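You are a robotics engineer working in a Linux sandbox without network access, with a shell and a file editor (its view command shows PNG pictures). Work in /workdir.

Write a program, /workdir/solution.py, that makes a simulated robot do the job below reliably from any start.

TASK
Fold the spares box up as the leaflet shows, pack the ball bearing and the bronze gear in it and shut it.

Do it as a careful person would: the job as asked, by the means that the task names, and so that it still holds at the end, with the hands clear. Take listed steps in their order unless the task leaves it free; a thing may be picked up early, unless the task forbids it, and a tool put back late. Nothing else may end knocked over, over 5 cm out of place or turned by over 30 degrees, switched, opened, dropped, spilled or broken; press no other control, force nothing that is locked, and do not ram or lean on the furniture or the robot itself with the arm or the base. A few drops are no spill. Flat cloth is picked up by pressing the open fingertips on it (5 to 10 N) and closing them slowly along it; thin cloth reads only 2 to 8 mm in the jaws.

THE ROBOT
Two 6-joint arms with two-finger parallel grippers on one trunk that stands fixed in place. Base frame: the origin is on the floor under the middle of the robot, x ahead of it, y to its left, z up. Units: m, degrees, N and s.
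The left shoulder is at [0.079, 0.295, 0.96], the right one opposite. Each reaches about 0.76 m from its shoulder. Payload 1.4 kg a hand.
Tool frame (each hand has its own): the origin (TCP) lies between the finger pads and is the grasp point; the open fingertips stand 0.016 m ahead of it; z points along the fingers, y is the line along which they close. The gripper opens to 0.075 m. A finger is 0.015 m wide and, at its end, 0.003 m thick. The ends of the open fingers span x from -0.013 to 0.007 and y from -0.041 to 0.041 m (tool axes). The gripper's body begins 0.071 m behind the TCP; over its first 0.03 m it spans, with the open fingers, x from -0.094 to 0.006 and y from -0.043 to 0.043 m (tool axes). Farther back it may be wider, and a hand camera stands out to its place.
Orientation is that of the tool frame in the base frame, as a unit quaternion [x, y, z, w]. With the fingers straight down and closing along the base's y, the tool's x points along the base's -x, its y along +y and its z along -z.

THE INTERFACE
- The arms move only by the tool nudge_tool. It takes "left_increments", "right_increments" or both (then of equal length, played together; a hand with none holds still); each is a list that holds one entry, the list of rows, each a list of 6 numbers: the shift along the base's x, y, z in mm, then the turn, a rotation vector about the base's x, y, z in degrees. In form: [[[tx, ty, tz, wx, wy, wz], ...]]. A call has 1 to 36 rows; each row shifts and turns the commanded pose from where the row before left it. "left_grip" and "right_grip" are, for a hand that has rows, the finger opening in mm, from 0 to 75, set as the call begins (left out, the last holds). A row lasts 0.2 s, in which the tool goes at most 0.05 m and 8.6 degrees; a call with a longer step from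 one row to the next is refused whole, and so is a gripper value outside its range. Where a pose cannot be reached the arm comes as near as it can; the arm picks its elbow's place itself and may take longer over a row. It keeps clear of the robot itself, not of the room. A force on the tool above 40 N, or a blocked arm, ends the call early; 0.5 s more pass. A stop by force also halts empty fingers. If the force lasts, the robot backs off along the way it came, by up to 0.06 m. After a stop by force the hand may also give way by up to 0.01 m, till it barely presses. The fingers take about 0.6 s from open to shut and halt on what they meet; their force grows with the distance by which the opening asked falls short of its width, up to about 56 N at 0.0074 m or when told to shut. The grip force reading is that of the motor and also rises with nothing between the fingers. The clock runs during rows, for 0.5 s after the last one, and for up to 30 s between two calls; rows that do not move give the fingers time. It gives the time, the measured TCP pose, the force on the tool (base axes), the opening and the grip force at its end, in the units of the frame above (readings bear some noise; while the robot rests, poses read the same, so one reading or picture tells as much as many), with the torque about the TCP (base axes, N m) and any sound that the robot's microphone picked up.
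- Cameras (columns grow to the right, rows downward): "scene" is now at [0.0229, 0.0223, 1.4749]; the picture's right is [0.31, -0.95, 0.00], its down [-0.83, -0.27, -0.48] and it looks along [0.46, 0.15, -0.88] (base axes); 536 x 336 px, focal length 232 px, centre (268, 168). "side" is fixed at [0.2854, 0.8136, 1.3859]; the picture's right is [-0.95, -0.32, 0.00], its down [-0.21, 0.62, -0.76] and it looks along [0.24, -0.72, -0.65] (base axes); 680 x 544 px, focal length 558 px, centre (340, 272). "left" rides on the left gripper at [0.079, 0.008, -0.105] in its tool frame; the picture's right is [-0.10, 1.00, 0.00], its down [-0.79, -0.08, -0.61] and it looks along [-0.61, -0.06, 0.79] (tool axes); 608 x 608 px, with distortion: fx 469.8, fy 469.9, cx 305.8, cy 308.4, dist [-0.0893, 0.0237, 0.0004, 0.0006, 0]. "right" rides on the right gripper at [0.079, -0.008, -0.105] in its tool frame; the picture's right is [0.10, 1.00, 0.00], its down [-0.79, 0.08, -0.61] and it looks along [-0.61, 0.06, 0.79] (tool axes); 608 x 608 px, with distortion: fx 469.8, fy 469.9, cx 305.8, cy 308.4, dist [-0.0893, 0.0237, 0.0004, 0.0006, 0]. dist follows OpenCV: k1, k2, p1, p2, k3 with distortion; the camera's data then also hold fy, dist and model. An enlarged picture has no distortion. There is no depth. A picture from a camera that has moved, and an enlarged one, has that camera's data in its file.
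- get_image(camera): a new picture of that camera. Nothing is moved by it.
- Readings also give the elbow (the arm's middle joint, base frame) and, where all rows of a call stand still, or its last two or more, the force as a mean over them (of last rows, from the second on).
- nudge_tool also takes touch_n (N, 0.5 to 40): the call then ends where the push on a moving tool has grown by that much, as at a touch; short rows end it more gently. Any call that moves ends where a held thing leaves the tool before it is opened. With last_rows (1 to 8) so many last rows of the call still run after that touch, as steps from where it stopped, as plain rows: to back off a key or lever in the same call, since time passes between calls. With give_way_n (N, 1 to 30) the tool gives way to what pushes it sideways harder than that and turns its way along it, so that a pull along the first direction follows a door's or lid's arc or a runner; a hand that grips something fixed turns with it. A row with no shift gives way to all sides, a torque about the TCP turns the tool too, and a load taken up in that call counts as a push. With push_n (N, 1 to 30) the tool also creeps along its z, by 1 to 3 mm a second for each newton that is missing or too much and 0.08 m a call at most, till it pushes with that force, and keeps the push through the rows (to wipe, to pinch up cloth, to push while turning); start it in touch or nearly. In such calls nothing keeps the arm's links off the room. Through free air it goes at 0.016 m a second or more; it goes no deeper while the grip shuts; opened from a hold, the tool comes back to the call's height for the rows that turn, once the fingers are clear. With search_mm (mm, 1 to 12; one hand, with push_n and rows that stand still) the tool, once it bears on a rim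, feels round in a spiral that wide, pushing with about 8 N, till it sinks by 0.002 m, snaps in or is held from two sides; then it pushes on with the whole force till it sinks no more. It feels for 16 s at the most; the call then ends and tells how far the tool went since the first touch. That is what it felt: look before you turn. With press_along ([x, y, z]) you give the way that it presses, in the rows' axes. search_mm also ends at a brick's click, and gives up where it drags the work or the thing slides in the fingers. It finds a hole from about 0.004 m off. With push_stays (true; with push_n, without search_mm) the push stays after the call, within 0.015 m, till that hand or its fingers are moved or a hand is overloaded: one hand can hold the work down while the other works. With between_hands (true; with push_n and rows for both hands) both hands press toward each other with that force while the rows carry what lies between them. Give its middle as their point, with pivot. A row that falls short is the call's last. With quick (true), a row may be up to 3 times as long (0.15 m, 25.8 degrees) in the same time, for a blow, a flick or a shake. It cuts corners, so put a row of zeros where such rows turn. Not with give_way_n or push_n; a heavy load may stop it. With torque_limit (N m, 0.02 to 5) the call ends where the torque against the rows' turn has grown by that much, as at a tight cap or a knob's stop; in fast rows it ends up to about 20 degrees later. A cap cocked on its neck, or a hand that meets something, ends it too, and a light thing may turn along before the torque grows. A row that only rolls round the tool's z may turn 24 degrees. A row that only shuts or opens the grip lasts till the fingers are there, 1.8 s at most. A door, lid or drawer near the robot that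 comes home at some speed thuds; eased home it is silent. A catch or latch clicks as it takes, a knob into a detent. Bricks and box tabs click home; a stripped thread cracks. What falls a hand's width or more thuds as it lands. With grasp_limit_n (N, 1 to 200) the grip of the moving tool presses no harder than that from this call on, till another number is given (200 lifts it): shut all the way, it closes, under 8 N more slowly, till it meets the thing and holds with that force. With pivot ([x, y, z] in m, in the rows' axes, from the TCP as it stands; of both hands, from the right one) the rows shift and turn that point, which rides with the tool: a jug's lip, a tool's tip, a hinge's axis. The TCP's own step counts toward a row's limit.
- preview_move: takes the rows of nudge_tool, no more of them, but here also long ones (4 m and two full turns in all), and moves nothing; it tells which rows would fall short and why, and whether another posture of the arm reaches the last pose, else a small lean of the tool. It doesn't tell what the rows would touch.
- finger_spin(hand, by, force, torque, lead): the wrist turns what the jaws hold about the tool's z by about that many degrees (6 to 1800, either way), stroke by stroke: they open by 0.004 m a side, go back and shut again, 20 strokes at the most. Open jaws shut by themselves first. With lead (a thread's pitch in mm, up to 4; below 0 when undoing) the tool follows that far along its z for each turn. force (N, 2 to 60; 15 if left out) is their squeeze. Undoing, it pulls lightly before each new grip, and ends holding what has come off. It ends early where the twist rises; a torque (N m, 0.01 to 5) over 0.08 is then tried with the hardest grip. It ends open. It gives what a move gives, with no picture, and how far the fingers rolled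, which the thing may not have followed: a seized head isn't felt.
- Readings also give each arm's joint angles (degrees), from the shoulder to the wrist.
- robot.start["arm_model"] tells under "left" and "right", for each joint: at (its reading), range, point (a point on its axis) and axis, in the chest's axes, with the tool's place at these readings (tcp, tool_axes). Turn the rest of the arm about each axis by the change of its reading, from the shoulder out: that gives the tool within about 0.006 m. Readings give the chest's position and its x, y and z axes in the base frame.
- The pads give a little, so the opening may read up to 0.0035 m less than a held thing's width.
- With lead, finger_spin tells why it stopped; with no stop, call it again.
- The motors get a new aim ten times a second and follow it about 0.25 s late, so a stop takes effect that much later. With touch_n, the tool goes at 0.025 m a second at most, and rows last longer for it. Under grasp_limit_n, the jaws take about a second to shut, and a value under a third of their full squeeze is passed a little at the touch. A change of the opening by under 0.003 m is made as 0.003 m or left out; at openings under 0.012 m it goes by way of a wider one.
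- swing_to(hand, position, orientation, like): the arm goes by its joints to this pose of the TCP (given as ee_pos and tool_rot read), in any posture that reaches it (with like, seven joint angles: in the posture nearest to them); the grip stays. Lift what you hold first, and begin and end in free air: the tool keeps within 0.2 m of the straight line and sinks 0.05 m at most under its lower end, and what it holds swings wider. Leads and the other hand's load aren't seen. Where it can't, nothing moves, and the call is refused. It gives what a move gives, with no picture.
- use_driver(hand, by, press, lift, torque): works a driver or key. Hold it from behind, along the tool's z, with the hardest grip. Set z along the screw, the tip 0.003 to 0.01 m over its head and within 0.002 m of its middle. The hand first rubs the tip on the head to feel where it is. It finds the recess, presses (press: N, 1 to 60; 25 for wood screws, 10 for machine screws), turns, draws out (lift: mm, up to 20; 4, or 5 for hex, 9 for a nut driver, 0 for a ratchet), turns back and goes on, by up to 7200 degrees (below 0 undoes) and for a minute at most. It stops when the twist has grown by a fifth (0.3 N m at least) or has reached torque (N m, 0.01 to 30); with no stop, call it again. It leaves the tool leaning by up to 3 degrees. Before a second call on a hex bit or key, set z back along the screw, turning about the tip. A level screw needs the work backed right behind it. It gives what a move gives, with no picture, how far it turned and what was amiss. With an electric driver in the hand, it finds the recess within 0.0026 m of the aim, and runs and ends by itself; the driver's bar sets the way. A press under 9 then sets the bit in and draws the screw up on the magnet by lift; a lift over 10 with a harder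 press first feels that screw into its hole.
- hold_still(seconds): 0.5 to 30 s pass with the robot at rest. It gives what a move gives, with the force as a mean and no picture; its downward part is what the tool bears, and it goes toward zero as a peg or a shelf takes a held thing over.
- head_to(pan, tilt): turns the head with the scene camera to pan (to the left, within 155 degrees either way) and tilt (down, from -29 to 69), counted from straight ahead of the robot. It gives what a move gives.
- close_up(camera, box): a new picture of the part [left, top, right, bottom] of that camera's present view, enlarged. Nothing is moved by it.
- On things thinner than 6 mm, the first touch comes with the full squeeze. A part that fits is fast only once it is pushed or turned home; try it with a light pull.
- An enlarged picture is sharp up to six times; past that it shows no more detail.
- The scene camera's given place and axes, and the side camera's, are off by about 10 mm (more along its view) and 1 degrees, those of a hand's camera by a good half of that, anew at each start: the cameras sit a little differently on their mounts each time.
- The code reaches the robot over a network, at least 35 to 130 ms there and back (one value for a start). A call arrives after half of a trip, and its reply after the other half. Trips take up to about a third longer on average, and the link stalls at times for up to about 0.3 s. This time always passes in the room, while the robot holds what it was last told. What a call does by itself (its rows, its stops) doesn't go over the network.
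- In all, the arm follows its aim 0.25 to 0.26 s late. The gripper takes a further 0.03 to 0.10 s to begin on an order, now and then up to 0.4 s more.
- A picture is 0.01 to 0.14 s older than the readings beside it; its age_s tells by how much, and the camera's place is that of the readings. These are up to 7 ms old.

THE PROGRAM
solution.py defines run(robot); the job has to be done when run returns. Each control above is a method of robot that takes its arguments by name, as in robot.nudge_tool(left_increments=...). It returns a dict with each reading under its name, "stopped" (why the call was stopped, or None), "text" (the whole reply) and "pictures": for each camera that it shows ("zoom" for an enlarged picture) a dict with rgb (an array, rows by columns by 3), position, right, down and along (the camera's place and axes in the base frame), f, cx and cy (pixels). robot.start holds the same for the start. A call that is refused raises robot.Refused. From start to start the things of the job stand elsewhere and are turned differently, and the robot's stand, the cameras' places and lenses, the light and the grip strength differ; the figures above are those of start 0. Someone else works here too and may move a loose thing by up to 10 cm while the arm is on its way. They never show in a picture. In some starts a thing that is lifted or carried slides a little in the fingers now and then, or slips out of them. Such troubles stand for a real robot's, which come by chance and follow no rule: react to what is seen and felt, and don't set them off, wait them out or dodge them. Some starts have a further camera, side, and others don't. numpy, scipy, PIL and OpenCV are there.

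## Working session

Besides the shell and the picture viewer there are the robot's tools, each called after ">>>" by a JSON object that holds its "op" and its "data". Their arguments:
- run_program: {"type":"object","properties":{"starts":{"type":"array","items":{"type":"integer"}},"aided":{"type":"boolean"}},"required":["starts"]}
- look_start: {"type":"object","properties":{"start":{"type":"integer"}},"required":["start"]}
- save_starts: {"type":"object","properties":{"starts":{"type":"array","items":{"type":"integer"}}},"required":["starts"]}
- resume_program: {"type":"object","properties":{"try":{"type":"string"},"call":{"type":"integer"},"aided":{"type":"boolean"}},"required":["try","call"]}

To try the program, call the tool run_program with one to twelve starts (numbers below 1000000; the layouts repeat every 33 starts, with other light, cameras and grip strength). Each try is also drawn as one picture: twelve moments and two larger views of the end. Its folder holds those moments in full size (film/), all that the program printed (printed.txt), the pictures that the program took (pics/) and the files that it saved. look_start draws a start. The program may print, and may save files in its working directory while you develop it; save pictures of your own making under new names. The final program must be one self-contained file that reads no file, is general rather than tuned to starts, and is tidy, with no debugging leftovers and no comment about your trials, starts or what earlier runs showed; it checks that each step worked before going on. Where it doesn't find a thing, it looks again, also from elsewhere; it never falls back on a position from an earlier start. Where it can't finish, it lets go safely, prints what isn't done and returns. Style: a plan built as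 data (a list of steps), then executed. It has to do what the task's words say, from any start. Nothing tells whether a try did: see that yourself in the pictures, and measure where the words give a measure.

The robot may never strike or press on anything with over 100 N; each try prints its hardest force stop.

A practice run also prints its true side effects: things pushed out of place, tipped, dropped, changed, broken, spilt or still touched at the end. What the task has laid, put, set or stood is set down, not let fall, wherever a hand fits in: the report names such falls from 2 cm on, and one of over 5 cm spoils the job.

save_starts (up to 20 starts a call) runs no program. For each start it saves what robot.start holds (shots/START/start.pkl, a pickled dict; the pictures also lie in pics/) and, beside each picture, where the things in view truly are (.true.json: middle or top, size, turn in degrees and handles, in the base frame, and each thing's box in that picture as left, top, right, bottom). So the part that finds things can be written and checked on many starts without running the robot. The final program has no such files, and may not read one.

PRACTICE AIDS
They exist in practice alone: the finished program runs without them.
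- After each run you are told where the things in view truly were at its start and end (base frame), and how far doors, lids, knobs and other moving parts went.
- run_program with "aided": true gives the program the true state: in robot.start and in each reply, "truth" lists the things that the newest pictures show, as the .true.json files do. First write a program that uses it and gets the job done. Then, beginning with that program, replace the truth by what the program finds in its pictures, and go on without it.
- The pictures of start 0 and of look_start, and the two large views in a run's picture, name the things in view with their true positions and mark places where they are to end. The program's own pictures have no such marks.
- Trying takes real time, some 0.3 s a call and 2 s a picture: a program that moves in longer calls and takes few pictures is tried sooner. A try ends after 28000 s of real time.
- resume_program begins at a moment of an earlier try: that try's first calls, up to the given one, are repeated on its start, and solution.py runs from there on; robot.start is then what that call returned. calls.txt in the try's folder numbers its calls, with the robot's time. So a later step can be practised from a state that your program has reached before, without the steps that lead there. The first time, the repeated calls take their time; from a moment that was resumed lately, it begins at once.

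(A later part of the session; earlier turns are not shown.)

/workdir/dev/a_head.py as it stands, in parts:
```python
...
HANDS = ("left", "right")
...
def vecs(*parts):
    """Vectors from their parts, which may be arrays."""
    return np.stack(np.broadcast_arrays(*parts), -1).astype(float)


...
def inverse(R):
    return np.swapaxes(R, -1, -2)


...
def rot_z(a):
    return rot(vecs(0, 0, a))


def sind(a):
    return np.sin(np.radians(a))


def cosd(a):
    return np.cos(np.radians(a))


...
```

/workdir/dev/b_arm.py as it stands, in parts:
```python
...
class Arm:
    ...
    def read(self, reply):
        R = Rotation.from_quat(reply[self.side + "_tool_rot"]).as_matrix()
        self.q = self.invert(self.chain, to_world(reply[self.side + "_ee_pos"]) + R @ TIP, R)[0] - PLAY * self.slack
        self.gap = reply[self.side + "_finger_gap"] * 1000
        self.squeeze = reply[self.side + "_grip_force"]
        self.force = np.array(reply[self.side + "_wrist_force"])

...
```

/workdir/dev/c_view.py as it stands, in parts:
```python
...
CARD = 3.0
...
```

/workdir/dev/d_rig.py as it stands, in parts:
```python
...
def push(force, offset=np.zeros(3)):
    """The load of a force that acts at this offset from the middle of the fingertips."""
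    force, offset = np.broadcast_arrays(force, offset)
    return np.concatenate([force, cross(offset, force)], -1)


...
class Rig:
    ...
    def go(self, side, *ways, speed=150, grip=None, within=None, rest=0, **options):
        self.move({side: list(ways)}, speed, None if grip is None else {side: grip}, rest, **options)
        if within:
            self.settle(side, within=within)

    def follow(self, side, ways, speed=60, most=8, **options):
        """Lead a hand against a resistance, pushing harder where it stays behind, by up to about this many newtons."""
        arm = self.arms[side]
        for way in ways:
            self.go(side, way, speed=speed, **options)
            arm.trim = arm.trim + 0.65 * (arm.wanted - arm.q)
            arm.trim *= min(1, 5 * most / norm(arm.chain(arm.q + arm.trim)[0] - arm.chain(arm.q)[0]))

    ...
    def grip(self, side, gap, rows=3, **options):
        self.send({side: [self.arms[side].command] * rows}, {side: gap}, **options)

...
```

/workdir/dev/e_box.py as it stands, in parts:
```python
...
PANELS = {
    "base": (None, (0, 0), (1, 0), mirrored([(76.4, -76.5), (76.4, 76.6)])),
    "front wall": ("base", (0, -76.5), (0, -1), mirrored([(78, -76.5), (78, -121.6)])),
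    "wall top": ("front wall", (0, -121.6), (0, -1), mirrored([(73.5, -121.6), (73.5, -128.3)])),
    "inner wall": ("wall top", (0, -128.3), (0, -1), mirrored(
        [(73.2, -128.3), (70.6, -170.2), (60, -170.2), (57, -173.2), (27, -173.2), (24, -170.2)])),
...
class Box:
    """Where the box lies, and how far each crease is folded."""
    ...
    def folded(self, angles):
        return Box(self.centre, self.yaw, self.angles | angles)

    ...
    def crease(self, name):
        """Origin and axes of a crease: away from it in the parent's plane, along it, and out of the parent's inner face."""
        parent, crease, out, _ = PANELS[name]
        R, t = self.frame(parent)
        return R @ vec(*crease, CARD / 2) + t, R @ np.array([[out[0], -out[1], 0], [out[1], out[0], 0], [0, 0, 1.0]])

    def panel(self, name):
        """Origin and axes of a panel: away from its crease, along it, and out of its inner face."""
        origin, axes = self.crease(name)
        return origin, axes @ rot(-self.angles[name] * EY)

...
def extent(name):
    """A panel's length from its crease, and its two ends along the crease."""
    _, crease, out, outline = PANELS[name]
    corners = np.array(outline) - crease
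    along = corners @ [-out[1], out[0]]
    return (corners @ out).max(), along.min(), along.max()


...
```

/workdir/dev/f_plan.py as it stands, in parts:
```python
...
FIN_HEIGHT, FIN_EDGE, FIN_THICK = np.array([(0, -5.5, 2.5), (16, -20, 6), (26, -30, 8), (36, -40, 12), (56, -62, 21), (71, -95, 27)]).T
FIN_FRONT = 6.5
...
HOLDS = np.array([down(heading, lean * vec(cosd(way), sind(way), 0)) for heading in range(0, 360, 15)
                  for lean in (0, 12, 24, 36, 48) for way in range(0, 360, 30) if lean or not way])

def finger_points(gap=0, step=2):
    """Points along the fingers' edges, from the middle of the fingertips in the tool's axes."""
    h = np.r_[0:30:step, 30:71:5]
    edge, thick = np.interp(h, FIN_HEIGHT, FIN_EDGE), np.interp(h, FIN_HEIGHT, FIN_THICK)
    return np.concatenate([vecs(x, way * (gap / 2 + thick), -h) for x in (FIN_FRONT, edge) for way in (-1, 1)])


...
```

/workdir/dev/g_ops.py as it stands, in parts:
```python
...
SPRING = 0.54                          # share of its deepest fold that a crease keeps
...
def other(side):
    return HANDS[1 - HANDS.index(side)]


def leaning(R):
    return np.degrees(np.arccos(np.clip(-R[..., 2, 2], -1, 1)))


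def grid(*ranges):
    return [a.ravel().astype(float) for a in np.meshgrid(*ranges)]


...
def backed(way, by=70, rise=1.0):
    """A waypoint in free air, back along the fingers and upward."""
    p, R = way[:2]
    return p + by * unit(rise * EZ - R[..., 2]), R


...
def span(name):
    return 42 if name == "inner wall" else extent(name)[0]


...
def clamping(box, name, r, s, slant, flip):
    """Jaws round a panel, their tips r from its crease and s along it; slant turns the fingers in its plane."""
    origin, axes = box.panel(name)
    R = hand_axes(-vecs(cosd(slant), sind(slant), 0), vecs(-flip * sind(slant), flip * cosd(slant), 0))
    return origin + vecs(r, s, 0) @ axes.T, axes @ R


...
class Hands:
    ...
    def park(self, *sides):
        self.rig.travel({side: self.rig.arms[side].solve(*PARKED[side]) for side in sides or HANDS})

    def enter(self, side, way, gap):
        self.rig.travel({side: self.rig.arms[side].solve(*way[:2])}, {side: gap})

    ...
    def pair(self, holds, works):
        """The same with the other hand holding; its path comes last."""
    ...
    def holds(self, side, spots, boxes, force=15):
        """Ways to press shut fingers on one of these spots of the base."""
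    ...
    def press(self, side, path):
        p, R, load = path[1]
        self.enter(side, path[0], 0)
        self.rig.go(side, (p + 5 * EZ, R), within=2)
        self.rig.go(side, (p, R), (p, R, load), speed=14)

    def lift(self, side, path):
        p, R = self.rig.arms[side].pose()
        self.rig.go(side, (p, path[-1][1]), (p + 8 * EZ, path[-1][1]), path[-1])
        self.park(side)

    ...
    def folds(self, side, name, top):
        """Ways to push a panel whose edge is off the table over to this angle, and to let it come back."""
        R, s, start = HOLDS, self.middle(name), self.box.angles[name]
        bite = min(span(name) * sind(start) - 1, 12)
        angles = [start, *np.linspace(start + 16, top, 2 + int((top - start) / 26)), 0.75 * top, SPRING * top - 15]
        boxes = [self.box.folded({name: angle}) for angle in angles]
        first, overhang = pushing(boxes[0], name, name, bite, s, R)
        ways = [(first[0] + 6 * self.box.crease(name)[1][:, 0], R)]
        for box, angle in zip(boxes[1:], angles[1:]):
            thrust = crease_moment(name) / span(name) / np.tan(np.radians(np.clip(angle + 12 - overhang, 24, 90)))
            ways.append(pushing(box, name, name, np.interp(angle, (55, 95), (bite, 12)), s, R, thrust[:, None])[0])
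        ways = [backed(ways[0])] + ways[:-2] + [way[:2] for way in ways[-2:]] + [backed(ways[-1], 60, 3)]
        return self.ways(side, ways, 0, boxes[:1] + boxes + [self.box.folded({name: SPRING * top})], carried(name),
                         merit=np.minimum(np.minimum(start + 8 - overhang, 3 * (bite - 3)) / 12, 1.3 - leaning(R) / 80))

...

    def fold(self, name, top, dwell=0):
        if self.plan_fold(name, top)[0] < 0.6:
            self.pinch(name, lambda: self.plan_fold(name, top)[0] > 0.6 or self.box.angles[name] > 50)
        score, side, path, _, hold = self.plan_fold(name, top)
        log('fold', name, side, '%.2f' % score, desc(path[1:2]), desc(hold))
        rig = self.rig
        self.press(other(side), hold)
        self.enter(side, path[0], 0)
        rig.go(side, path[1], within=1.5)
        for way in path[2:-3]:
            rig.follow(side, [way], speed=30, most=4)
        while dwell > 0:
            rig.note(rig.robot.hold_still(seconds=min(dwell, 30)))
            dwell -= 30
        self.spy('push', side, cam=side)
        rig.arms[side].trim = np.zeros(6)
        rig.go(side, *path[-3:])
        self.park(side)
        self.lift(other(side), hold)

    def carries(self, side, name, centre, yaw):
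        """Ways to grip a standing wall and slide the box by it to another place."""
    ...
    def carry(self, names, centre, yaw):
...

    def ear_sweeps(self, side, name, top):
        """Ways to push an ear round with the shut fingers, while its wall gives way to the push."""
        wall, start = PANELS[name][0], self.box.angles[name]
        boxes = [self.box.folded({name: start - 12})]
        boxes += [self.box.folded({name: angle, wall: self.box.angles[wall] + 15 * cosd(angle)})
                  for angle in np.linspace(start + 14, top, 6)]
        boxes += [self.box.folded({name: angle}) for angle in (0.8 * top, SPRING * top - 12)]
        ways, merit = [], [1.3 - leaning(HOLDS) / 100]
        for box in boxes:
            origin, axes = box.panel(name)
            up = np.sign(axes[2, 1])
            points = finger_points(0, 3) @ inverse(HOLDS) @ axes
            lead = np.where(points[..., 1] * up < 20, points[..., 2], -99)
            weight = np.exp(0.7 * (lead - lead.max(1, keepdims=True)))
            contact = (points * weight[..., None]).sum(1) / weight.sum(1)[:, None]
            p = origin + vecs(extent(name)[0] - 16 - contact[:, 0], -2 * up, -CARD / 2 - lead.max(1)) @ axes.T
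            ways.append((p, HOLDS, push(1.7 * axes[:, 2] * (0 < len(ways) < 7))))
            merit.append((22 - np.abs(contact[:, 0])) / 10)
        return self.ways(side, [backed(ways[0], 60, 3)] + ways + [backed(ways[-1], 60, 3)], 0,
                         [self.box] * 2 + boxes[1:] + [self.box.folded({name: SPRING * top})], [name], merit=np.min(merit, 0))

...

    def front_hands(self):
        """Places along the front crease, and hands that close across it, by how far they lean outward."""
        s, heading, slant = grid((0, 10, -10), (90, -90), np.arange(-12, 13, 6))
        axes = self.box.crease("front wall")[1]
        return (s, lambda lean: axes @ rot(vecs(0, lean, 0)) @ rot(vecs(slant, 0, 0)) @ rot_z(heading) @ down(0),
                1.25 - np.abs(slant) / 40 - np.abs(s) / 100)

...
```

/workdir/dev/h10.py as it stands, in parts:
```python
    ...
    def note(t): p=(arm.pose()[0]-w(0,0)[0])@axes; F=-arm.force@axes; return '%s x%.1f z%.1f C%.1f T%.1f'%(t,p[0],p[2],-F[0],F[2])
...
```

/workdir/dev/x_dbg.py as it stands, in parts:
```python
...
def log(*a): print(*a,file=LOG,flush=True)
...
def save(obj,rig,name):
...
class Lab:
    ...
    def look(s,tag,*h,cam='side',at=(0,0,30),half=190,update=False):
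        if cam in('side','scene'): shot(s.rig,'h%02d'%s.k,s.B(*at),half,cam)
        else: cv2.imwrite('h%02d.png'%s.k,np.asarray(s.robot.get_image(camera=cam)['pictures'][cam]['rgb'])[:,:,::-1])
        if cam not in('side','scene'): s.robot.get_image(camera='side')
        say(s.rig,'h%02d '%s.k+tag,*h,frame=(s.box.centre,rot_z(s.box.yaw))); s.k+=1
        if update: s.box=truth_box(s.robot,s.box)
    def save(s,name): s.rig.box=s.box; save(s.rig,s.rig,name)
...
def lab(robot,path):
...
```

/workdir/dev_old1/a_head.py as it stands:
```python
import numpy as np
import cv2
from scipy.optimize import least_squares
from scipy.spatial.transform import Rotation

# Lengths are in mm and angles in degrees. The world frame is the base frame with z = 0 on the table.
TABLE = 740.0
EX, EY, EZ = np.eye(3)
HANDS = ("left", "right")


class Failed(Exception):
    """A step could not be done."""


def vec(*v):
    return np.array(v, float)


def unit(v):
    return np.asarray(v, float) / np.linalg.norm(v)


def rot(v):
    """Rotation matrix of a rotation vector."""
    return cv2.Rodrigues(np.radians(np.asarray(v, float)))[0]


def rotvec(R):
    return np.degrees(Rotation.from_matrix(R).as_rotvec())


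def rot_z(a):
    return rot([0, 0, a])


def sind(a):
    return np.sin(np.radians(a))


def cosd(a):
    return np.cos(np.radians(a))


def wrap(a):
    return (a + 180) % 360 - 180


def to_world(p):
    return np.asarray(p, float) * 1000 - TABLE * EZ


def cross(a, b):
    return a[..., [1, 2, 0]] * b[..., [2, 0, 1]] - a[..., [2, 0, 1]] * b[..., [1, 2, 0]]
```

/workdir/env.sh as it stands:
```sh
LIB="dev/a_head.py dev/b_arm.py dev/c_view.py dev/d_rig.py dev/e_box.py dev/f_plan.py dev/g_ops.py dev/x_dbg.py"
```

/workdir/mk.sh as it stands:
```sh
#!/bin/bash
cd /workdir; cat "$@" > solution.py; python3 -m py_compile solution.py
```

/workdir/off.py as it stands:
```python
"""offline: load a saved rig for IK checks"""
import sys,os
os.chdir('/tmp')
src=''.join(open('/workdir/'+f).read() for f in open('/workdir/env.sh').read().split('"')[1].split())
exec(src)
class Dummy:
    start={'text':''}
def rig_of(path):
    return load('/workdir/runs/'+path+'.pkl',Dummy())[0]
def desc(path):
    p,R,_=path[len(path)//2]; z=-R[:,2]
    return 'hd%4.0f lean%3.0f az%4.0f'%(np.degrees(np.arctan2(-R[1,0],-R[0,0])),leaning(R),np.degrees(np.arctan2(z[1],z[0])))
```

```bash
cd /workdir; ./L 80
```

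```text
/workdir/runs/064_start6
343 1092 start box [404, 123, 1] -20.0 RS 80 LS 75 RBE -1 LBE -1 RFE -1? LFE -1
carry left 1.28
356 1114 carried box [420, 60, 2] 15.0 RS 80? LS 75 RBE -1 LBE -1 RFE -1? LFE -1
fold left side right 1.02 hd 150 lean 24 az-120 hd -75 lean 12 az  90
371 1173.0 h00 push R p[-55.4   1.6  18.3] e[-7.7 -3.  -8.5] F[-1.3 -1.5  1.2] g0.0 box [420, 60, 1] 15.0 RS 80 LS 70 RBE -1 LBE -1 RFE -1 LFE -1
379 1191 folded box [420, 60, 1] 15.0 RS 80? LS 60 RBE -1 LBE -1 RFE -1? LFE -1
ear left back ear left 1.08 hd -92 lean 24 az 120 hd 135 lean  0 az-180
399 1231.7 h01 top L p[-79.5  48.2  30.6] e[-3.2 -1.  -0. ] F[-2.5  2.3  1.7] g0.0 box [420, 60, 2] 15.0 RS 80 LS 93 RBE -1 LBE 9 RFE -1 LFE -1
407 1248 ear box [423, 61, 2] 14.0 RS 80? LS 76 RBE -1 LBE 8 RFE -1? LFE -1
ear right back ear left 1.23 hd  60 lean  0 az-180 hd -45 lean  0 az-180
423 1277.9 h02 top L p[64.6 43.6 29.7] e[ 3.4  4.3 -1.4] F[-4.1  2.6  1. ] g0.0 box [423, 61, 2] 14.0 tilt 1 RS 69 LS 76 RBE 151 LBE 8 RFE -1 LFE -1 BW -1
431 1292 ear box [423, 61, 2] 14.0 RS 69? LS 76 RBE 78 LBE 8 RFE -1? LFE -1
ear left front ear right 1.19 hd  90 lean 12 az -90 hd  15 lean  0 az-180
443 1321.1 h03 top R p[ -57.9 -103.5   31. ] e[ -9.5 -23.1  -2. ] F[-1.9 -8.8  3. ] g0.0 box [427, 66, 3] 17.0 tilt 1 RS 69 LS 100 RBE 78 LBE 7 RFE -1 LFE 25 FW -3 TOP 1 IW 2 BW 1
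451 1335 ear box [427, 66, 2] 17.0 RS 69? LS 76 RBE 78 LBE 7 RFE -1? LFE 10 TOP 1? IW 1
ear right front ear right -0.02 hd 141 lean 36 az -90 hd  -0 lean  0 az-180
468 1367.2 h04 top R p[ 57.9 -69.1  34.2] e[ 2.3  1.4 -0.1] F[ 2.4  0.6 -0.3] g0.0 box [427, 66, 1] 17.0 RS 75 LS 76 RBE 78 LBE 7 RFE 112 LFE 10 TOP 1 IW 1
476 1381 ear box [427, 66, 2] 17.0 RS 74? LS 76 RBE 78 LBE 7 RFE 57? LFE 10 IW 1
== saved ears at call 476
477 1381.4 h05 p box [427, 66, 2] 17.0 RS 74? LS 76 RBE 78 LBE 7 RFE 57? LFE 10 IW 1
scoop right 1.12 hd  15 lean 16 az -96 hd  60 lean  0 az-180
489 1404.0 h06 down R p[   1.6 -164.6    6.2] e[ 1.6 -0.8  1.7] F[-0.3 -1.2  8.2] g30.0 box [427, 66, 1] 17.0 RS 74 LS 76 RBE 78 LBE 7 RFE 57 LFE 10 IW 1
492 1406.3 h07 pressed R p[   1.8 -154.9    6.6] e[1.8 0.9 2.1] F[-1.4 -8.   5.5] g30.4 box [427, 66, 1] 17.0 RS 74 LS 76 RBE 78 LBE 7 RFE 57 LFE 10 IW 1
495 1408.2 h08 lift R p[   2.4 -154.    14. ] e[ 2.4  1.4 -0.3] F[ 1.3 -6.2 -1.5] g30.8 box [427, 66, 1] 17.0 RS 74 LS 76 RBE 78 LBE 7 RFE 57 LFE 10 FW 4 TOP 2 IW 1
498 1410.2 h09 lift R p[   2.3 -150.9   28. ] e[ 2.3  0.6 -4.4] F[ 2.8 -6.2 -1.5] g30.4 box [427, 66, 1] 17.0 RS 74 LS 63 RBE 78 LBE 7 RFE 57 LFE 12 FW 4 TOP 10 IW 10
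501 1412.1 h10 lift R p[   2.4 -146.1   42. ] e[ 2.3 -2.  -5.5] F[ 1.7 -4.5 -1.5] g30.4 box [427, 66, 1] 17.0 RS 74 LS 51 RBE 78 LBE 7 RFE 57 LFE 20 FW 11 TOP 13 IW 12
504 1414.0 h11 lift R p[   2.3 -139.    54.9] e[ 1.4 -8.6 -2.8] F[ 1.4 -4.4 -2.2] g30.4 box [427, 66, 1] 17.0 RS 74 LS 48 RBE 78 LBE 7 RFE 57 LFE 28 FW 17 TOP 16 IW 15
508 1417.7 h12 up R p[   5.4 -113.3   41.1] e[  0.8 -14.6  -1.2] F[ 0.7 -6.7  1.8] g30.4 box [427, 66, 1] 17.0 RS 74 LS 52 RBE 78 LBE 7 RFE 57 LFE 32 FW 12 TOP 50 IW 14
512 1420.8 h13 clamp R p[   5.4 -124.8   34.5] e[  5.4 -15.5  -3.6] F[ 5.8 -1.9  1.1] g2.3 box [427, 67, 1] 17.0 RS 74 LS 57 RBE 78 LBE 7 RFE 57 LFE 32 FW 10 TOP 55 IW 7
515 1422.7 h14 twist R p[   6.3 -126.9   26.7] e[  6.3 -10.4  -1.7] F[-2.1 -3.6  3.9] g2.3 box [427, 67, 1] 17.0 RS 74 LS 59 RBE 78 LBE 7 RFE 57 LFE 29 TOP 64 IW 15
518 1424.3 h15 twist R p[   6.  -124.7   26.5] e[ 6.  -4.3  9.6] F[-1.1 -4.2 11.7] g2.3 box [427, 67, 1] 17.0 RS 74 LS 58 RBE 78 LBE 7 RFE 57 LFE 33 TOP 67 IW 21
521 1426.0 h16 twist R p[   5.3 -119.5   26. ] e[ 5.3  1.4 20. ] F[-1.3 -4.  17.6] g2.3 box [427, 67, 1] 17.0 RS 74 LS 52 RBE 78 LBE 7 RFE 57 LFE 44 TOP 73 IW 25
531 1443 scooped box [427, 67, 1] 17.0 RS 74? LS 60 RBE 78 LBE 7 RFE 57? LFE 20 FW 4? TOP 37? IW 9
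== saved scooped at call 531
roll right 0.97 hd  14 lean 19 az-113 hd  61 lean 12 az 180
539 1461.7 h17 g30 R p[   2.4 -137.2   49.7] e[-1.5 -2.8 -3.2] F[ 1.1 -3.8 -3. ] g29.6 box [427, 67, 1] 17.0 RS 74 LS 54 RBE 78 LBE 7 RFE 57 LFE 42 FW 18 TOP 59 IW 15
542 1463.6 h18 g36 R p[   1.7 -114.7   60.4] e[-3.3 -2.2 -1.7] F[-2.5 -4.6  1. ] g35.3 box [427, 67, 1] 17.0 RS 70 LS 53 RBE 78 LBE 7 RFE 65 LFE 71 FW 40 TOP 65 IW 16
545 1465.5 h19 g42 R p[  1.5 -86.4  62.6] e[-4.1  3.8  1.3] F[-2.9 -3.8  1.6] g42.2 box [427, 67, 1] 17.0 RS 70 LS 59 RBE 78 LBE 7 RFE 89 LFE 96 FW 69 TOP 62 IW 16
548 1467.4 h20 g46 R p[  1.7 -67.4  53.9] e[-3.9  6.7  1.3] F[-4.7 -3.3  3.6] g46.4 box [427, 67, 1] 17.0 RS 74 LS 66 RBE 78 LBE 7 RFE 118 LFE 127 FW 90 TOP 60 IW 16
551 1469.1 h21 g42 R p[  2.2 -60.7  49.7] e[-3.3  5.4  5.9] F[-3.8 -3.7  7.9] g42.6 box [427, 67, 1] 17.0 RS 79 LS 72 RBE 78 LBE 7 RFE 127 LFE 138 FW 96 TOP 60 IW 16
554 1470.6 h22 g37 R p[  2.2 -60.6  48.5] e[-3.1  3.8 11.9] F[-3.3 -3.1 14.9] g37.6 box [427, 67, 1] 17.0 RS 80 LS 73 RBE 78 LBE 7 RFE 128 LFE 140 FW 95 TOP 61 IW 17
557 1472.3 h23 g33 R p[  2.5 -59.1  48.2] e[-2.3  2.1 20. ] F[-6.9 -6.6 19.8] g34.2 box [427, 67, 1] 17.0 RS 80 LS 75 RBE 78 LBE 7 RFE 128 LFE 141 FW 95 TOP 61 IW 19
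560 1474.0 h24 g32 R p[  2.6 -58.7  49.3] e[-1.6  2.8 30.3] F[-7.4 -6.9 23.6] g33.4 box [427, 67, 1] 17.0 RS 81 LS 76 RBE 78 LBE 7 RFE 129 LFE 143 FW 94 TOP 63 IW 19
563 1475.7 h25 g30 R p[  2.8 -57.8  49.5] e[-0.5  5.  38.7] F[-7.  -6.4 24.3] g30.8 box [427, 67, 1] 17.0 RS 82 LS 78 RBE 78 LBE 7 RFE 130 LFE 145 FW 94 TOP 64 IW 19
566 1477.4 h26 g20 R p[  4.8 -60.5  51.1] e[ 4.8 12.7 41.6] F[-2.2 -0.8 18. ] g19.8 box [427, 67, 1] 17.0 RS 83 LS 79 RBE 78 LBE 7 RFE 130 LFE 142 FW 94 TOP 68 IW 15
569 1478.9 h27 shut R p[  8.  -59.6  51.2] e[ 8.  13.6 41.7] F[-2.3  0.1 17.1] g0.0 box [427, 67, 1] 17.0 RS 84 LS 82 RBE 78 LBE 7 RFE 125 LFE 138 FW 93 TOP 72 IW 13
578 1494 rolled box [428, 67, 1] 17.0 RS 80? LS 76 RBE 78 LBE 7 RFE 80? LFE 84 FW 53? TOP 39? IW 10
== saved rolled at call 578
579 1493.9 h28 p box [428, 67, 1] 17.0 RS 80? LS 76 RBE 78 LBE 7 RFE 80? LFE 84 FW 53? TOP 39? IW 10
```

```bash
cd /workdir
./M 2 0.8 0 1 3 5
```

```text
(no output)
```

View /tmp/m.png

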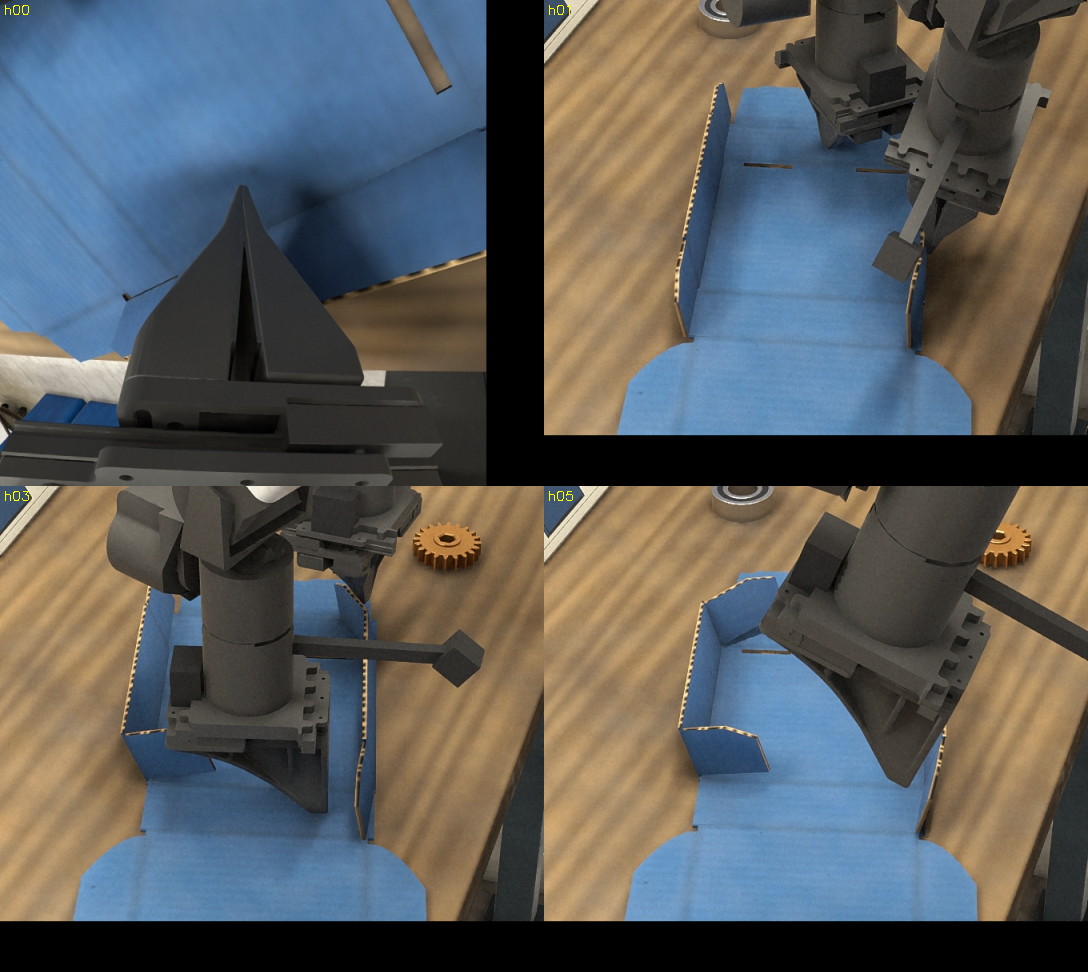

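```bash
cd /workdir; python3 - <<'E'
p='dev/g_ops.py'; s=open(p).read()
old=s[s.index("        for way in path[2:-3]:\n            rig.follow(side, [way], speed=30, most=4)"):s.index("        rig.arms[side].trim = np.zeros(6)\n        rig.go(side, *path[-3:])\n        self.park(side)\n        self.lift(other(side), hold)\n\n    def carries")]
new='''        self.spy('before', side, cam=side)
        for way in path[2:-3]:
            rig.follow(side, [way], speed=30, most=4)
            self.spy('push', side, cam=side)
        for _ in range(4):
            rig.follow(side, [path[-4]], most=10)
            self.spy('more', side, cam=side)
        rig.note(rig.robot.hold_still(seconds=dwell))
'''
s=s.replace(old,new).replace("def fold(self, name, top, dwell=0):","def fold(self, name, top, dwell=20):")
s=s.replace("np.interp(angle, (55, 95), (bite, 12))","np.interp(angle, (55, 95), (bite, 16))").replace("bite = min(span(name) * sind(start) - 1, 12)","bite = min(span(name) * sind(start) - 1, 16)")
a=s.index("    def ear_sweeps(self, side, name, top):"); b=s.index("    def front_hands(self):")
open('dev_old2/ear_sweep.py','w').write(s[a:b])
new='''    def ear_twists(self, side, name, top):
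        """Ways to grip an ear from above and turn it about its crease."""
        wall, start = PANELS[name][0], self.box.angles[name]
        up = np.sign(self.box.panel(name)[1][2, 1])
        flip, slant = grid((1, -1), np.arange(-24, 25, 8))
        angles = [start, *np.linspace(start + 25, top, 4), SPRING * top]
        boxes = [self.box] + [self.box.folded({name: angle, wall: min(self.box.angles[wall], 85)}) for angle in angles[1:]]
        ways = [clamping(box, name, np.where(flip * up > 0, 38, 26), 2 * up, 90 * up + slant, flip) for box in boxes]
        return self.ways(side, [backed(ways[0], 60, 0)] + ways + [backed(ways[-1], 60, 0)], [30] + [3] * len(boxes) + [20],
                         boxes[:1] + boxes + boxes[-1:], [name], merit=1.25 - np.abs(slant) / 80)

    def fold_ear(self, name, top):
        y = np.sign(PANELS[name][1][1])
        spots = [(x, -y * far) for x in (0, 40, -40) for far in (40, 100)]
        score, side, path, _, hold = self.pair(lambda side: self.holds(side, spots, [self.box]), lambda side: self.ear_twists(side, name, top))
        log('ear', name, side, '%.2f' % score, desc(path[1:2]), desc(hold))
        rig = self.rig
        self.press(other(side), hold)
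        self.enter(side, path[0], 30)
        rig.go(side, path[1], within=2)
        rig.grip(side, 0, grasp_limit_n=200)
        for way in path[2:-2]:
            rig.go(side, way, speed=60)
            self.spy('twist', side, cam=side)
        rig.go(side, path[-2], speed=60)
        rig.grip(side, 20)
        rig.go(side, path[-1])
        self.park(side)
        self.lift(other(side), hold)

'''
s=s[:a]+new+s[b:]
open(p,'w').write(s)
E
cat > /tmp/t.py <<'E'
exec(open('/workdir/off.py').read())
L=Lab(Dummy(),'063_start6/sides'); 
ang={'left side':90,'right side':90}
def show(path):
    for p,R,f in path: print((p-H.box.centre)@rot_z(H.box.yaw), (-R[:,0])@rot_z(H.box.yaw), f[:3]@rot_z(H.box.yaw))
for c,yaw in (((420,60),15),((420,60),30),((404,123),-20),((440,0),0)):
  H=Hands(L.rig,Box(c,yaw,ang))
  for n,top in(('left back ear',150),('right back ear',150),('left front ear',120),('right front ear',120)):
    y = np.sign(PANELS[n][1][1])
    spots = [(x, -y * far) for x in (0, 40, -40) for far in (40, 100)]
    r=H.pair(lambda side: H.holds(side, spots, [H.box]), lambda side: H.ear_twists(side,n,top)); print(c,yaw,n,'%.2f'%r[0],r[1],r[3],[ (s,w.marks[0].round(1),w.index[0]) for s in HANDS for w in [H.ear_twists(s,n,top)] if len(w.score)])
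show(r[2])
E
python3 /tmp/t.py
```

```text
(420, 60) 15 left back ear -1.15 left 0 [('left', array([ 1. , -0.2,  1.3,  1. ]), np.int64(0)), ('right', array([1. , 1.1, 1.3, 0.5]), np.int64(10))]
(420, 60) 15 right back ear -0.12 left 12 [('left', array([ 1. ,  1.1,  1.3, -0.1]), np.int64(12))]
(420, 60) 15 left front ear 0.69 right 7 [('left', array([1.2, 1.3, 1.3, 1.3]), np.int64(5)), ('right', array([1.2, 0.7, 1.3, 1.3]), np.int64(7))]
(420, 60) 15 right front ear -9.00 None None []
(420, 60) 30 left back ear -2.01 right 12 [('right', array([1.2, 0.9, 1.3, 0.5]), np.int64(8))]
(420, 60) 30 right back ear -0.15 left 12 [('left', array([ 1. ,  0. ,  1.3, -0.1]), np.int64(12))]
(420, 60) 30 left front ear 1.23 right 7 [('left', array([1. , 0.8, 1.3, 1.3]), np.int64(3)), ('right', array([1.2, 1.3, 1.3, 1.3]), np.int64(7))]
(420, 60) 30 right front ear -9.00 None None []
(404, 123) -20 left back ear 0.62 left 6 [('left', array([1.2, 1.3, 1.3, 1. ]), np.int64(4))]
(404, 123) -20 right back ear -0.15 left 12 [('left', array([ 1. ,  0.5,  1.3, -0.1]), np.int64(12))]
(404, 123) -20 left front ear -0.34 left 1 [('left', array([1.2, 1.3, 1.3, 1.3]), np.int64(7))]
(404, 123) -20 right front ear -0.52 left 5 [('left', array([1. , 0.2, 1.3, 0.5]), np.int64(3))]
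(440, 0) 0 left back ear 0.02 left 6 [('left', array([1. , 0.5, 1.3, 1.1]), np.int64(2)), ('right', array([1. , 0.4, 1.3, 0.5]), np.int64(10))]
(440, 0) 0 right back ear -9.00 None None []
(440, 0) 0 left front ear 0.19 right 9 [('left', array([1. , 1.3, 1.3, 1.3]), np.int64(3)), ('right', array([1.2, 0.2, 1.3, 1.3]), np.int64(9))]
(440, 0) 0 right front ear 0.89 right 1 [('right', array([1. , 1.3, 1.3, 0.9]), np.int64(1))]
[  76.4 -123.6   81.5] [0.  0.9 0.4] [0. 0. 0.]
[ 76.4 -99.2  26.7] [0.  0.9 0.4] [0. 0. 0.]
[ 67.7 -96.8  27.6] [0.4 0.8 0.4] [0. 0. 0.]
[ 57.  -87.5  28.5] [0.8 0.5 0.3] [0. 0. 0.]
[ 52.7 -74.   28.9] [0.9 0.  0.3] [0. 0. 0.]
[ 56.2 -60.2  28.6] [ 0.8 -0.5  0.3] [0. 0. 0.]
[ 55.2 -84.3  28.7] [0.9 0.4 0.3] [0. 0. 0.]
[ 37.9 -94.7  85.2] [0.9 0.4 0.3] [0. 0. 0.]
```

```bash
cd /workdir; python3 - <<'E'
p='dev/g_ops.py'; s=open(p).read()
a=s.index("    def ear_twists(self, side, name, top):"); b=s.index("    def front_hands(self):")
new='''    def ear_sweeps(self, side, name, top):
        """Ways to push an ear round with the shut fingers, so low down at first that its wall stays as it is."""
        wall, start = PANELS[name][0], self.box.angles[name]
        angles = [start - 14, *np.linspace(start + 16, top, 6), 0.8 * top, SPRING * top - 14]
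        boxes = [self.box.folded({name: angle, wall: self.box.angles[wall] + 14 * min(cosd(angle), 0)}) for angle in angles]
        ways, merit = [], [1.3 - leaning(HOLDS) / 100]
        for box, angle in zip(boxes, angles):
            origin, axes = box.panel(name)
            up = np.sign(axes[2, 1])
            points = finger_points(0, 3) @ inverse(HOLDS) @ axes
            lead = points[..., 2] - 3 * np.maximum(points[..., 1] * up - 30, 0)
            weight = np.exp(0.7 * (lead - lead.max(1, keepdims=True)))
            contact = (points * weight[..., None]).sum(1) / weight.sum(1)[:, None]
            p = origin + vecs(extent(name)[0] - 14 - contact[:, 0], -11 * up, -CARD / 2 - lead.max(1)) @ axes.T
            ways.append((p, HOLDS, push(2 * axes[:, 2] * (0 < len(ways) < 7))))
            merit += [(22 - np.abs(contact[:, 0])) / 10, (25 - (12 + contact[:, 1] * up) * cosd(angle)) / 10]
        return self.ways(side, [backed(ways[0], 60, 3)] + ways + [backed(ways[-1], 60, 3)], 0,
                         [self.box] * 2 + boxes[1:] + [self.box.folded({name: SPRING * top})], [name], merit=np.min(merit, 0))

    def fold_ear(self, name, top):
        y = np.sign(PANELS[name][1][1])
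        spots = [(x, -y * far) for x in (0, 40, -40) for far in (40, 100)]
        score, side, path, _, hold = self.pair(lambda side: self.holds(side, spots, [self.box]), lambda side: self.ear_sweeps(side, name, top))
        log('ear', name, side, '%.2f' % score, desc(path[1:2]), desc(hold))
        rig = self.rig
        self.press(other(side), hold)
        self.enter(side, path[0], 0)
        rig.go(side, path[1], within=2)
        for way in path[2:-3]:
            rig.follow(side, [way], most=3)
            self.spy('push', side, cam=side)
        rig.note(rig.robot.hold_still(seconds=15))
        rig.arms[side].trim = np.zeros(6)
        rig.go(side, *path[-3:])
        self.park(side)
        self.lift(other(side), hold)

'''
s=s[:a]+new+s[b:]
open(p,'w').write(s)
E
cat > /tmp/t.py <<'E'
exec(open('/workdir/off.py').read())
L=Lab(Dummy(),'063_start6/sides'); 
ang={'left side':90,'right side':90}
for c,yaw in (((420,60),15),((420,60),30),((404,123),-20),((440,0),0),((400,0),0)):
  H=Hands(L.rig,Box(c,yaw,ang))
  for n,top in(('left back ear',150),('right back ear',150),('left front ear',150),('right front ear',150)):
    y = np.sign(PANELS[n][1][1])
    spots = [(x, -y * far) for x in (0, 40, -40) for far in (40, 100)]
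    r=H.pair(lambda side: H.holds(side, spots, [H.box]), lambda side: H.ear_sweeps(side,n,top)); print(c,yaw,n,'%.2f'%r[0],r[1],r[2] and desc(r[2]),[ (s,w.marks[0].round(1)) for s in HANDS for w in [H.ear_sweeps(s,n,top)] if len(w.score)])
E
python3 /tmp/t.py
```

```text
(420, 60) 15 left back ear 0.34 left hd -81 lean 36 az 150 [('left', array([0.4, 1. , 1.3, 0.7])), ('right', array([0.5, 1.3, 1.3, 0.8]))]
(420, 60) 15 right back ear 0.06 left hd -44 lean 24 az  60 [('left', array([0.2, 0.1, 1.3, 1.2]))]
(420, 60) 15 left front ear 0.35 right hd 111 lean 36 az-120 [('left', array([0.5, 1.3, 1.3, 0.9])), ('right', array([0.4, 1.3, 1.3, 1. ]))]
(420, 60) 15 right front ear -9.00 None None []
(420, 60) 30 left back ear -0.01 left hd-106 lean 24 az 150 [('left', array([0. , 1.3, 1.3, 0.4])), ('right', array([0.5, 1.3, 1.3, 0.4]))]
(420, 60) 30 right back ear 0.21 left hd -34 lean 48 az  90 [('left', array([0.2, 1.3, 1.3, 0.9]))]
(420, 60) 30 left front ear 0.21 right hd -74 lean 24 az-150 [('left', array([0.5, 1.3, 1.3, 0.7])), ('right', array([0.7, 0.2, 1.3, 0.8]))]
(420, 60) 30 right front ear -9.00 None None []
(404, 123) -20 left back ear 0.39 left hd  90 lean 24 az 180 [('left', array([0.5, 0.8, 1.3, 0.4]))]
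(404, 123) -20 right back ear -9.00 None None []
(404, 123) -20 left front ear 0.45 right hd  81 lean 36 az-150 [('left', array([0.2, 1.3, 1.3, 0. ])), ('right', array([0.5, 1.3, 1.3, 0.6]))]
(404, 123) -20 right front ear -9.00 None None []
(440, 0) 0 left back ear 0.20 left hd-116 lean 48 az 120 [('left', array([0.2, 1.2, 1.3, 0.9])), ('right', array([0.7, 1.3, 1.3, 0.6]))]
(440, 0) 0 right back ear -9.00 None None []
(440, 0) 0 left front ear 0.21 right hd 116 lean 48 az-120 [('left', array([0.7, 1.3, 1.3, 0.7])), ('right', array([0.2, 1.2, 1.3, 1.1]))]
(440, 0) 0 right front ear -9.00 None None []
(400, 0) 0 left back ear 0.18 left hd-116 lean 48 az 120 [('left', array([0.2, 0.6, 1.3, 0.6])), ('right', array([0.7, 1.3, 1.3, 0.6]))]
(400, 0) 0 right back ear -9.00 None None []
(400, 0) 0 left front ear 0.20 right hd 116 lean 48 az-120 [('left', array([0.7, 1.3, 1.3, 0.7])), ('right', array([0.2, 0.7, 1.3, 1.2]))]
(400, 0) 0 right front ear -9.00 None None []
```

```bash
cd /workdir; python3 - <<'E'
p='dev/g_ops.py'; s=open(p).read()
a=s.index("        ways, merit = [], [1.3 - leaning(HOLDS) / 100]\n"); b=s.index("        return self.ways(side, [backed(ways[0], 60, 3)] + ways")
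new='''        ways, merit, length = [], [1.3 - leaning(HOLDS) / 100], extent(name)[0]
        for box, angle in zip(boxes, angles):
            origin, axes = box.panel(name)
            up = np.sign(axes[2, 1])
            r, h, n = np.moveaxis(FINGER_SKIN @ (inverse(HOLDS) @ axes).astype(np.float32), -1, 0)
            r, h = r + length - 11, h * up + 10
            lead = n - 2 * np.max([r - length, h - 43, 0.9 * (h - 33) + 0.45 * (r - length), 0 * r], 0)
            weight = np.exp(lead - lead.max(1, keepdims=True))
            r, h = [(part * weight).sum(1) / weight.sum(1) for part in (r, h)]
            p = origin + vecs(length - 11, -13 * up, -CARD / 2 - lead.max(1)) @ axes.T
            ways.append((p, HOLDS, push(85 / r[:, None] * axes[:, 2] * (0 < len(ways) < 7))))
            merit += [(r - 22) / 10, (0.85 - h / r * cosd(max(angle, 0))) / 0.3]
'''
s=s[:a]+new+s[b:]
open(p,'w').write(s)
p='dev/f_plan.py'; s=open(p).read()
s=s.replace('''

def finger_points(''','''
FINGER_SKIN = np.array([(x, way * np.interp(h, FIN_HEIGHT, FIN_THICK), -h) for h in range(0, 56, 3) for way in (-1, 1)
                        for x in np.linspace(FIN_FRONT, np.interp(h, FIN_HEIGHT, FIN_EDGE), 4 + h // 3)], np.float32)


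def finger_points(''',1)
open(p,'w').write(s)
E
time python3 /tmp/t.py
```

```text
(420, 60) 15 left back ear 1.08 left hd  58 lean 24 az 120 [('left', array([1.1, 1.3, 1.3, 1.3])), ('right', array([0.6, 0.8, 1.3, 1.3]))]
(420, 60) 15 right back ear 0.89 left hd -42 lean 36 az 120 [('left', array([0.9, 1.3, 1.3, 1.3])), ('right', array([ 0.8,  0.1,  1.3, -3.1]))]
(420, 60) 15 left front ear 1.21 right hd -44 lean 12 az -90 [('left', array([1. , 1.3, 1.3, 1.3])), ('right', array([1.2, 1.3, 1.3, 1.3]))]
(420, 60) 15 right front ear 0.96 right hd -18 lean 36 az-120 [('left', array([ 0.3,  1.3,  1.3, -0.7])), ('right', array([0.9, 1.3, 1.3, 1.3]))]
(420, 60) 30 left back ear 0.83 left hd -96 lean 36 az 120 [('left', array([0.8, 0.9, 1.3, 0.9])), ('right', array([0.8, 0.9, 1.3, 0.8]))]
(420, 60) 30 right back ear 0.85 left hd -24 lean 36 az 120 [('left', array([0.8, 1.3, 1.3, 1.3])), ('right', array([ 0.1, -0.1,  1.3, -0.3]))]
(420, 60) 30 left front ear 1.21 right hd -30 lean 12 az-120 [('left', array([0.5, 1.3, 1.3, 1. ])), ('right', array([1.2, 1.3, 1.3, 1.3]))]
(420, 60) 30 right front ear 0.81 right hd  -9 lean 48 az-120 [('left', array([ 0.2,  1.3,  1.3, -1.1])), ('right', array([0.8, 1.3, 1.3, 1.2]))]
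(404, 123) -20 left back ear 1.12 left hd  45 lean 12 az 120 [('left', array([1.1, 1.3, 1.3, 1.3]))]
(404, 123) -20 right back ear 0.84 left hd  30 lean 48 az 120 [('left', array([0.8, 1.3, 1.3, 1.3]))]
(404, 123) -20 left front ear 0.96 right hd 108 lean 36 az -90 [('left', array([1.2, 1.3, 1.3, 1.3])), ('right', array([0.9, 1.3, 1.3, 1.3]))]
(404, 123) -20 right front ear 0.96 right hd   9 lean 36 az-120 [('left', array([0.9, 1.3, 1.3, 1.3])), ('right', array([0.9, 1.3, 1.3, 1.3]))]
(440, 0) 0 left back ear 1.08 left hd  58 lean 24 az  90 [('left', array([1.1, 1.3, 1.3, 1.3])), ('right', array([0.5, 1.3, 1.3, 1.3]))]
(440, 0) 0 right back ear 0.85 left hd -54 lean 36 az  90 [('left', array([0.8, 1.3, 1.3, 1.3])), ('right', array([ 0.6,  1.3,  1.3, -1.7]))]
(440, 0) 0 left front ear 1.21 right hd -60 lean 12 az-150 [('left', array([0.8, 1.2, 1.3, 1.3])), ('right', array([1.2, 1.3, 1.3, 1.3]))]
(440, 0) 0 right front ear 1.03 right hd -16 lean 24 az-120 [('left', array([ 0.2,  0.5,  1.3, -1.1])), ('right', array([1. , 1.3, 1.3, 1.3]))]
(400, 0) 0 left back ear 1.08 left hd  58 lean 24 az 120 [('left', array([1.1, 1.3, 1.3, 1.3])), ('right', array([0.8, 1. , 1.3, 1.1]))]
(400, 0) 0 right back ear 0.85 left hd -54 lean 36 az  90 [('left', array([0.8, 1.3, 1.3, 1.3])), ('right', array([ 0.6,  1.3,  1.3, -1.7]))]
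(400, 0) 0 left front ear 1.21 right hd -60 lean 12 az-150 [('left', array([1.1, 1.3, 1.3, 1.3])), ('right', array([1.2, 1.3, 1.3, 1.3]))]
(400, 0) 0 right front ear 1.03 right hd -16 lean 24 az-120 [('left', array([ 0.3, -0.1,  1.3, -0.4])), ('right', array([1. , 1.3, 1.3, 1.3]))]
real	1m5.899s
user	0m58.509s
sys	0m4.470s
```

```bash
cd /workdir; cat > dev/h9.py <<'E'
DEBUG=1
def run(robot):
    L,H,see=lab(robot,'063_start6/sides')
    see('start')
    try:
        H.carry(['left side','right side'],(420,60),15); see('carried')
        for n in('left side','right side'): H.fold(n,155,20); see('folded')
        L.save('sides'); L.look('p')
    except Exception as e:
        import traceback; log('FAILED',traceback.format_exc()[-400:]); L.look('f')
E
. ./env.sh; ./mk.sh $LIB dev/h9.py
```

```text
(no output)
```

>>> {"op": "resume_program", "data": {"try": "063_start6", "call": 339, "aided": true}}

```text
start 6: the program ran to its end; ended at 1273 s after 104 calls; force stops 0; side effects: none; picture: runs/065_start6/film.png
truly, at the start (base frame, m): spares box middle [0.448, 0.044, 0.741], turned -16.0 degrees; ball bearing middle [0.58, -0.178, 0.749], turned -97.0 degrees; spares box inside top [0.449, 0.046, 0.743], turned -16.0 degrees; bronze gear middle [0.361, -0.182, 0.748], turned 30.0 degrees; spares box left side middle [0.353, 0.072, 0.741], turned to 0.0 degrees (shut 90.0, open 0.0); spares box left back ear middle [0.382, 0.167, 0.741], turned to 0.0 degrees (shut 90.0, open 0.0); spares box inner wall middle [0.406, -0.101, 0.741], turned to 0.0 degrees (shut 90.0, open 0.0); spares box left front ear middle [0.325, -0.026, 0.741], turned to -0.0 degrees (shut 90.0, open 0.0); spares box wall top middle [0.413, -0.076, 0.741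], turned to -0.0 degrees (shut 90.0, open 0.0); spares box front wall middle [0.42, -0.051, 0.741], turned to -0.0 degrees (shut 90.0, open 0.0); spares box back wall middle [0.477, 0.139, 0.741], turned to -0.0 degrees (shut 90.0, open 0.0); spares box left lid wing middle [0.419, 0.257, 0.741], turned to 0.0 degrees (shut 90.0, open 0.0); spares box right front ear middle [0.515, -0.082, 0.741], turned to -0.0 degrees (shut 90.0, open 0.0); spares box lid middle [0.503, 0.229, 0.741], turned to 0.0 degrees (shut 90.0, open 0.0); spares box right side middle [0.544, 0.016, 0.741], turned to 0.0 degrees (shut 90.0, open 0.0); spares box right back ear middle [0.571, 0.111, 0.741], turned to 0.0 degrees (shut 90.0, open 0.0)
truly, at the end (base frame, m): spares box middle [0.419, 0.059, 0.741], turned 15.0 degrees; ball bearing middle [0.58, -0.178, 0.749], turned -97.0 degrees; spares box inside top [0.419, 0.06, 0.743], turned 15.0 degrees; bronze gear middle [0.361, -0.182, 0.748], turned 30.0 degrees; spares box lid flap middle [0.346, 0.332, 0.742], turned to 0.0 degrees (shut 90.0, open 0.0); spares box left lid wing middle [0.283, 0.225, 0.742], turned to 0.0 degrees (shut 90.0, open 0.0); spares box lid middle [0.369, 0.245, 0.742], turned to -0.1 degrees (shut 90.0, open 0.0); spares box right lid wing middle [0.455, 0.271, 0.742], turned to 0.0 degrees (shut 90.0, open 0.0); spares box left back ear middle [0.309, 0.131, 0.761], turned to -0.6 degrees (shut 90.0, open 0.0); spares box back wall middle [0.394, 0.155, 0.742], turned to 0.1 degrees (shut 90.0, open 0.0); spares box right back ear middle [0.471, 0.175, 0.764], turned to -0.9 degrees (shut 90.0, open 0.0); spares box left front ear middle [0.361, -0.062, 0.761], turned to -0.6 degrees (shut 90.0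, open 0.0); priming bung middle [0.33, 0.605, 0.756], turned -90.0 degrees; spares box left side middle [0.334, 0.036, 0.761], turned to 59.9 degrees (shut 90.0, open 0.0); pump vane middle [0.465, 0.568, 0.758], turned 0.0 degrees; spares box inner wall middle [0.458, -0.087, 0.742], turned to -0.0 degrees (shut 90.0, open 0.0)
truly, parts that move: spares box left side turns from 90 (shut) to 0 (open) degrees: 0 at the start, 0 to 75.7 on the way, 59.9 at the end; spares box left back ear turns from 90 (shut) to 0 (open) degrees: 0 at the start, -0.7 to 0 on the way, -0.6 at the end; spares box inner wall turns from 90 (shut) to 0 (open) degrees: 0 at the start, 0 to 0 on the way, -0 at the end; spares box left front ear turns from 90 (shut) to 0 (open) degrees: -0 at the start, -0.6 to -0 on the way, -0.6 at the end; spares box wall top turns from 90 (shut) to 0 (open) degrees: -0 at the start, -0.1 to -0 on the way, -0.1 at the end; spares box front wall turns from 90 (shut) to 0 (open) degrees: -0 at the start, -0 to 0.2 on the way, 0.2 at the end; spares box back wall turns from 90 (shut) to 0 (open) degrees: -0 at the start, -0.2 to 0.2 on the way, 0.1 at the end; spares box left lid wing turns from 90 (shut) to 0 (open) degrees: 0 at the start, 0 to 0 on the way, 0 at the end
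```

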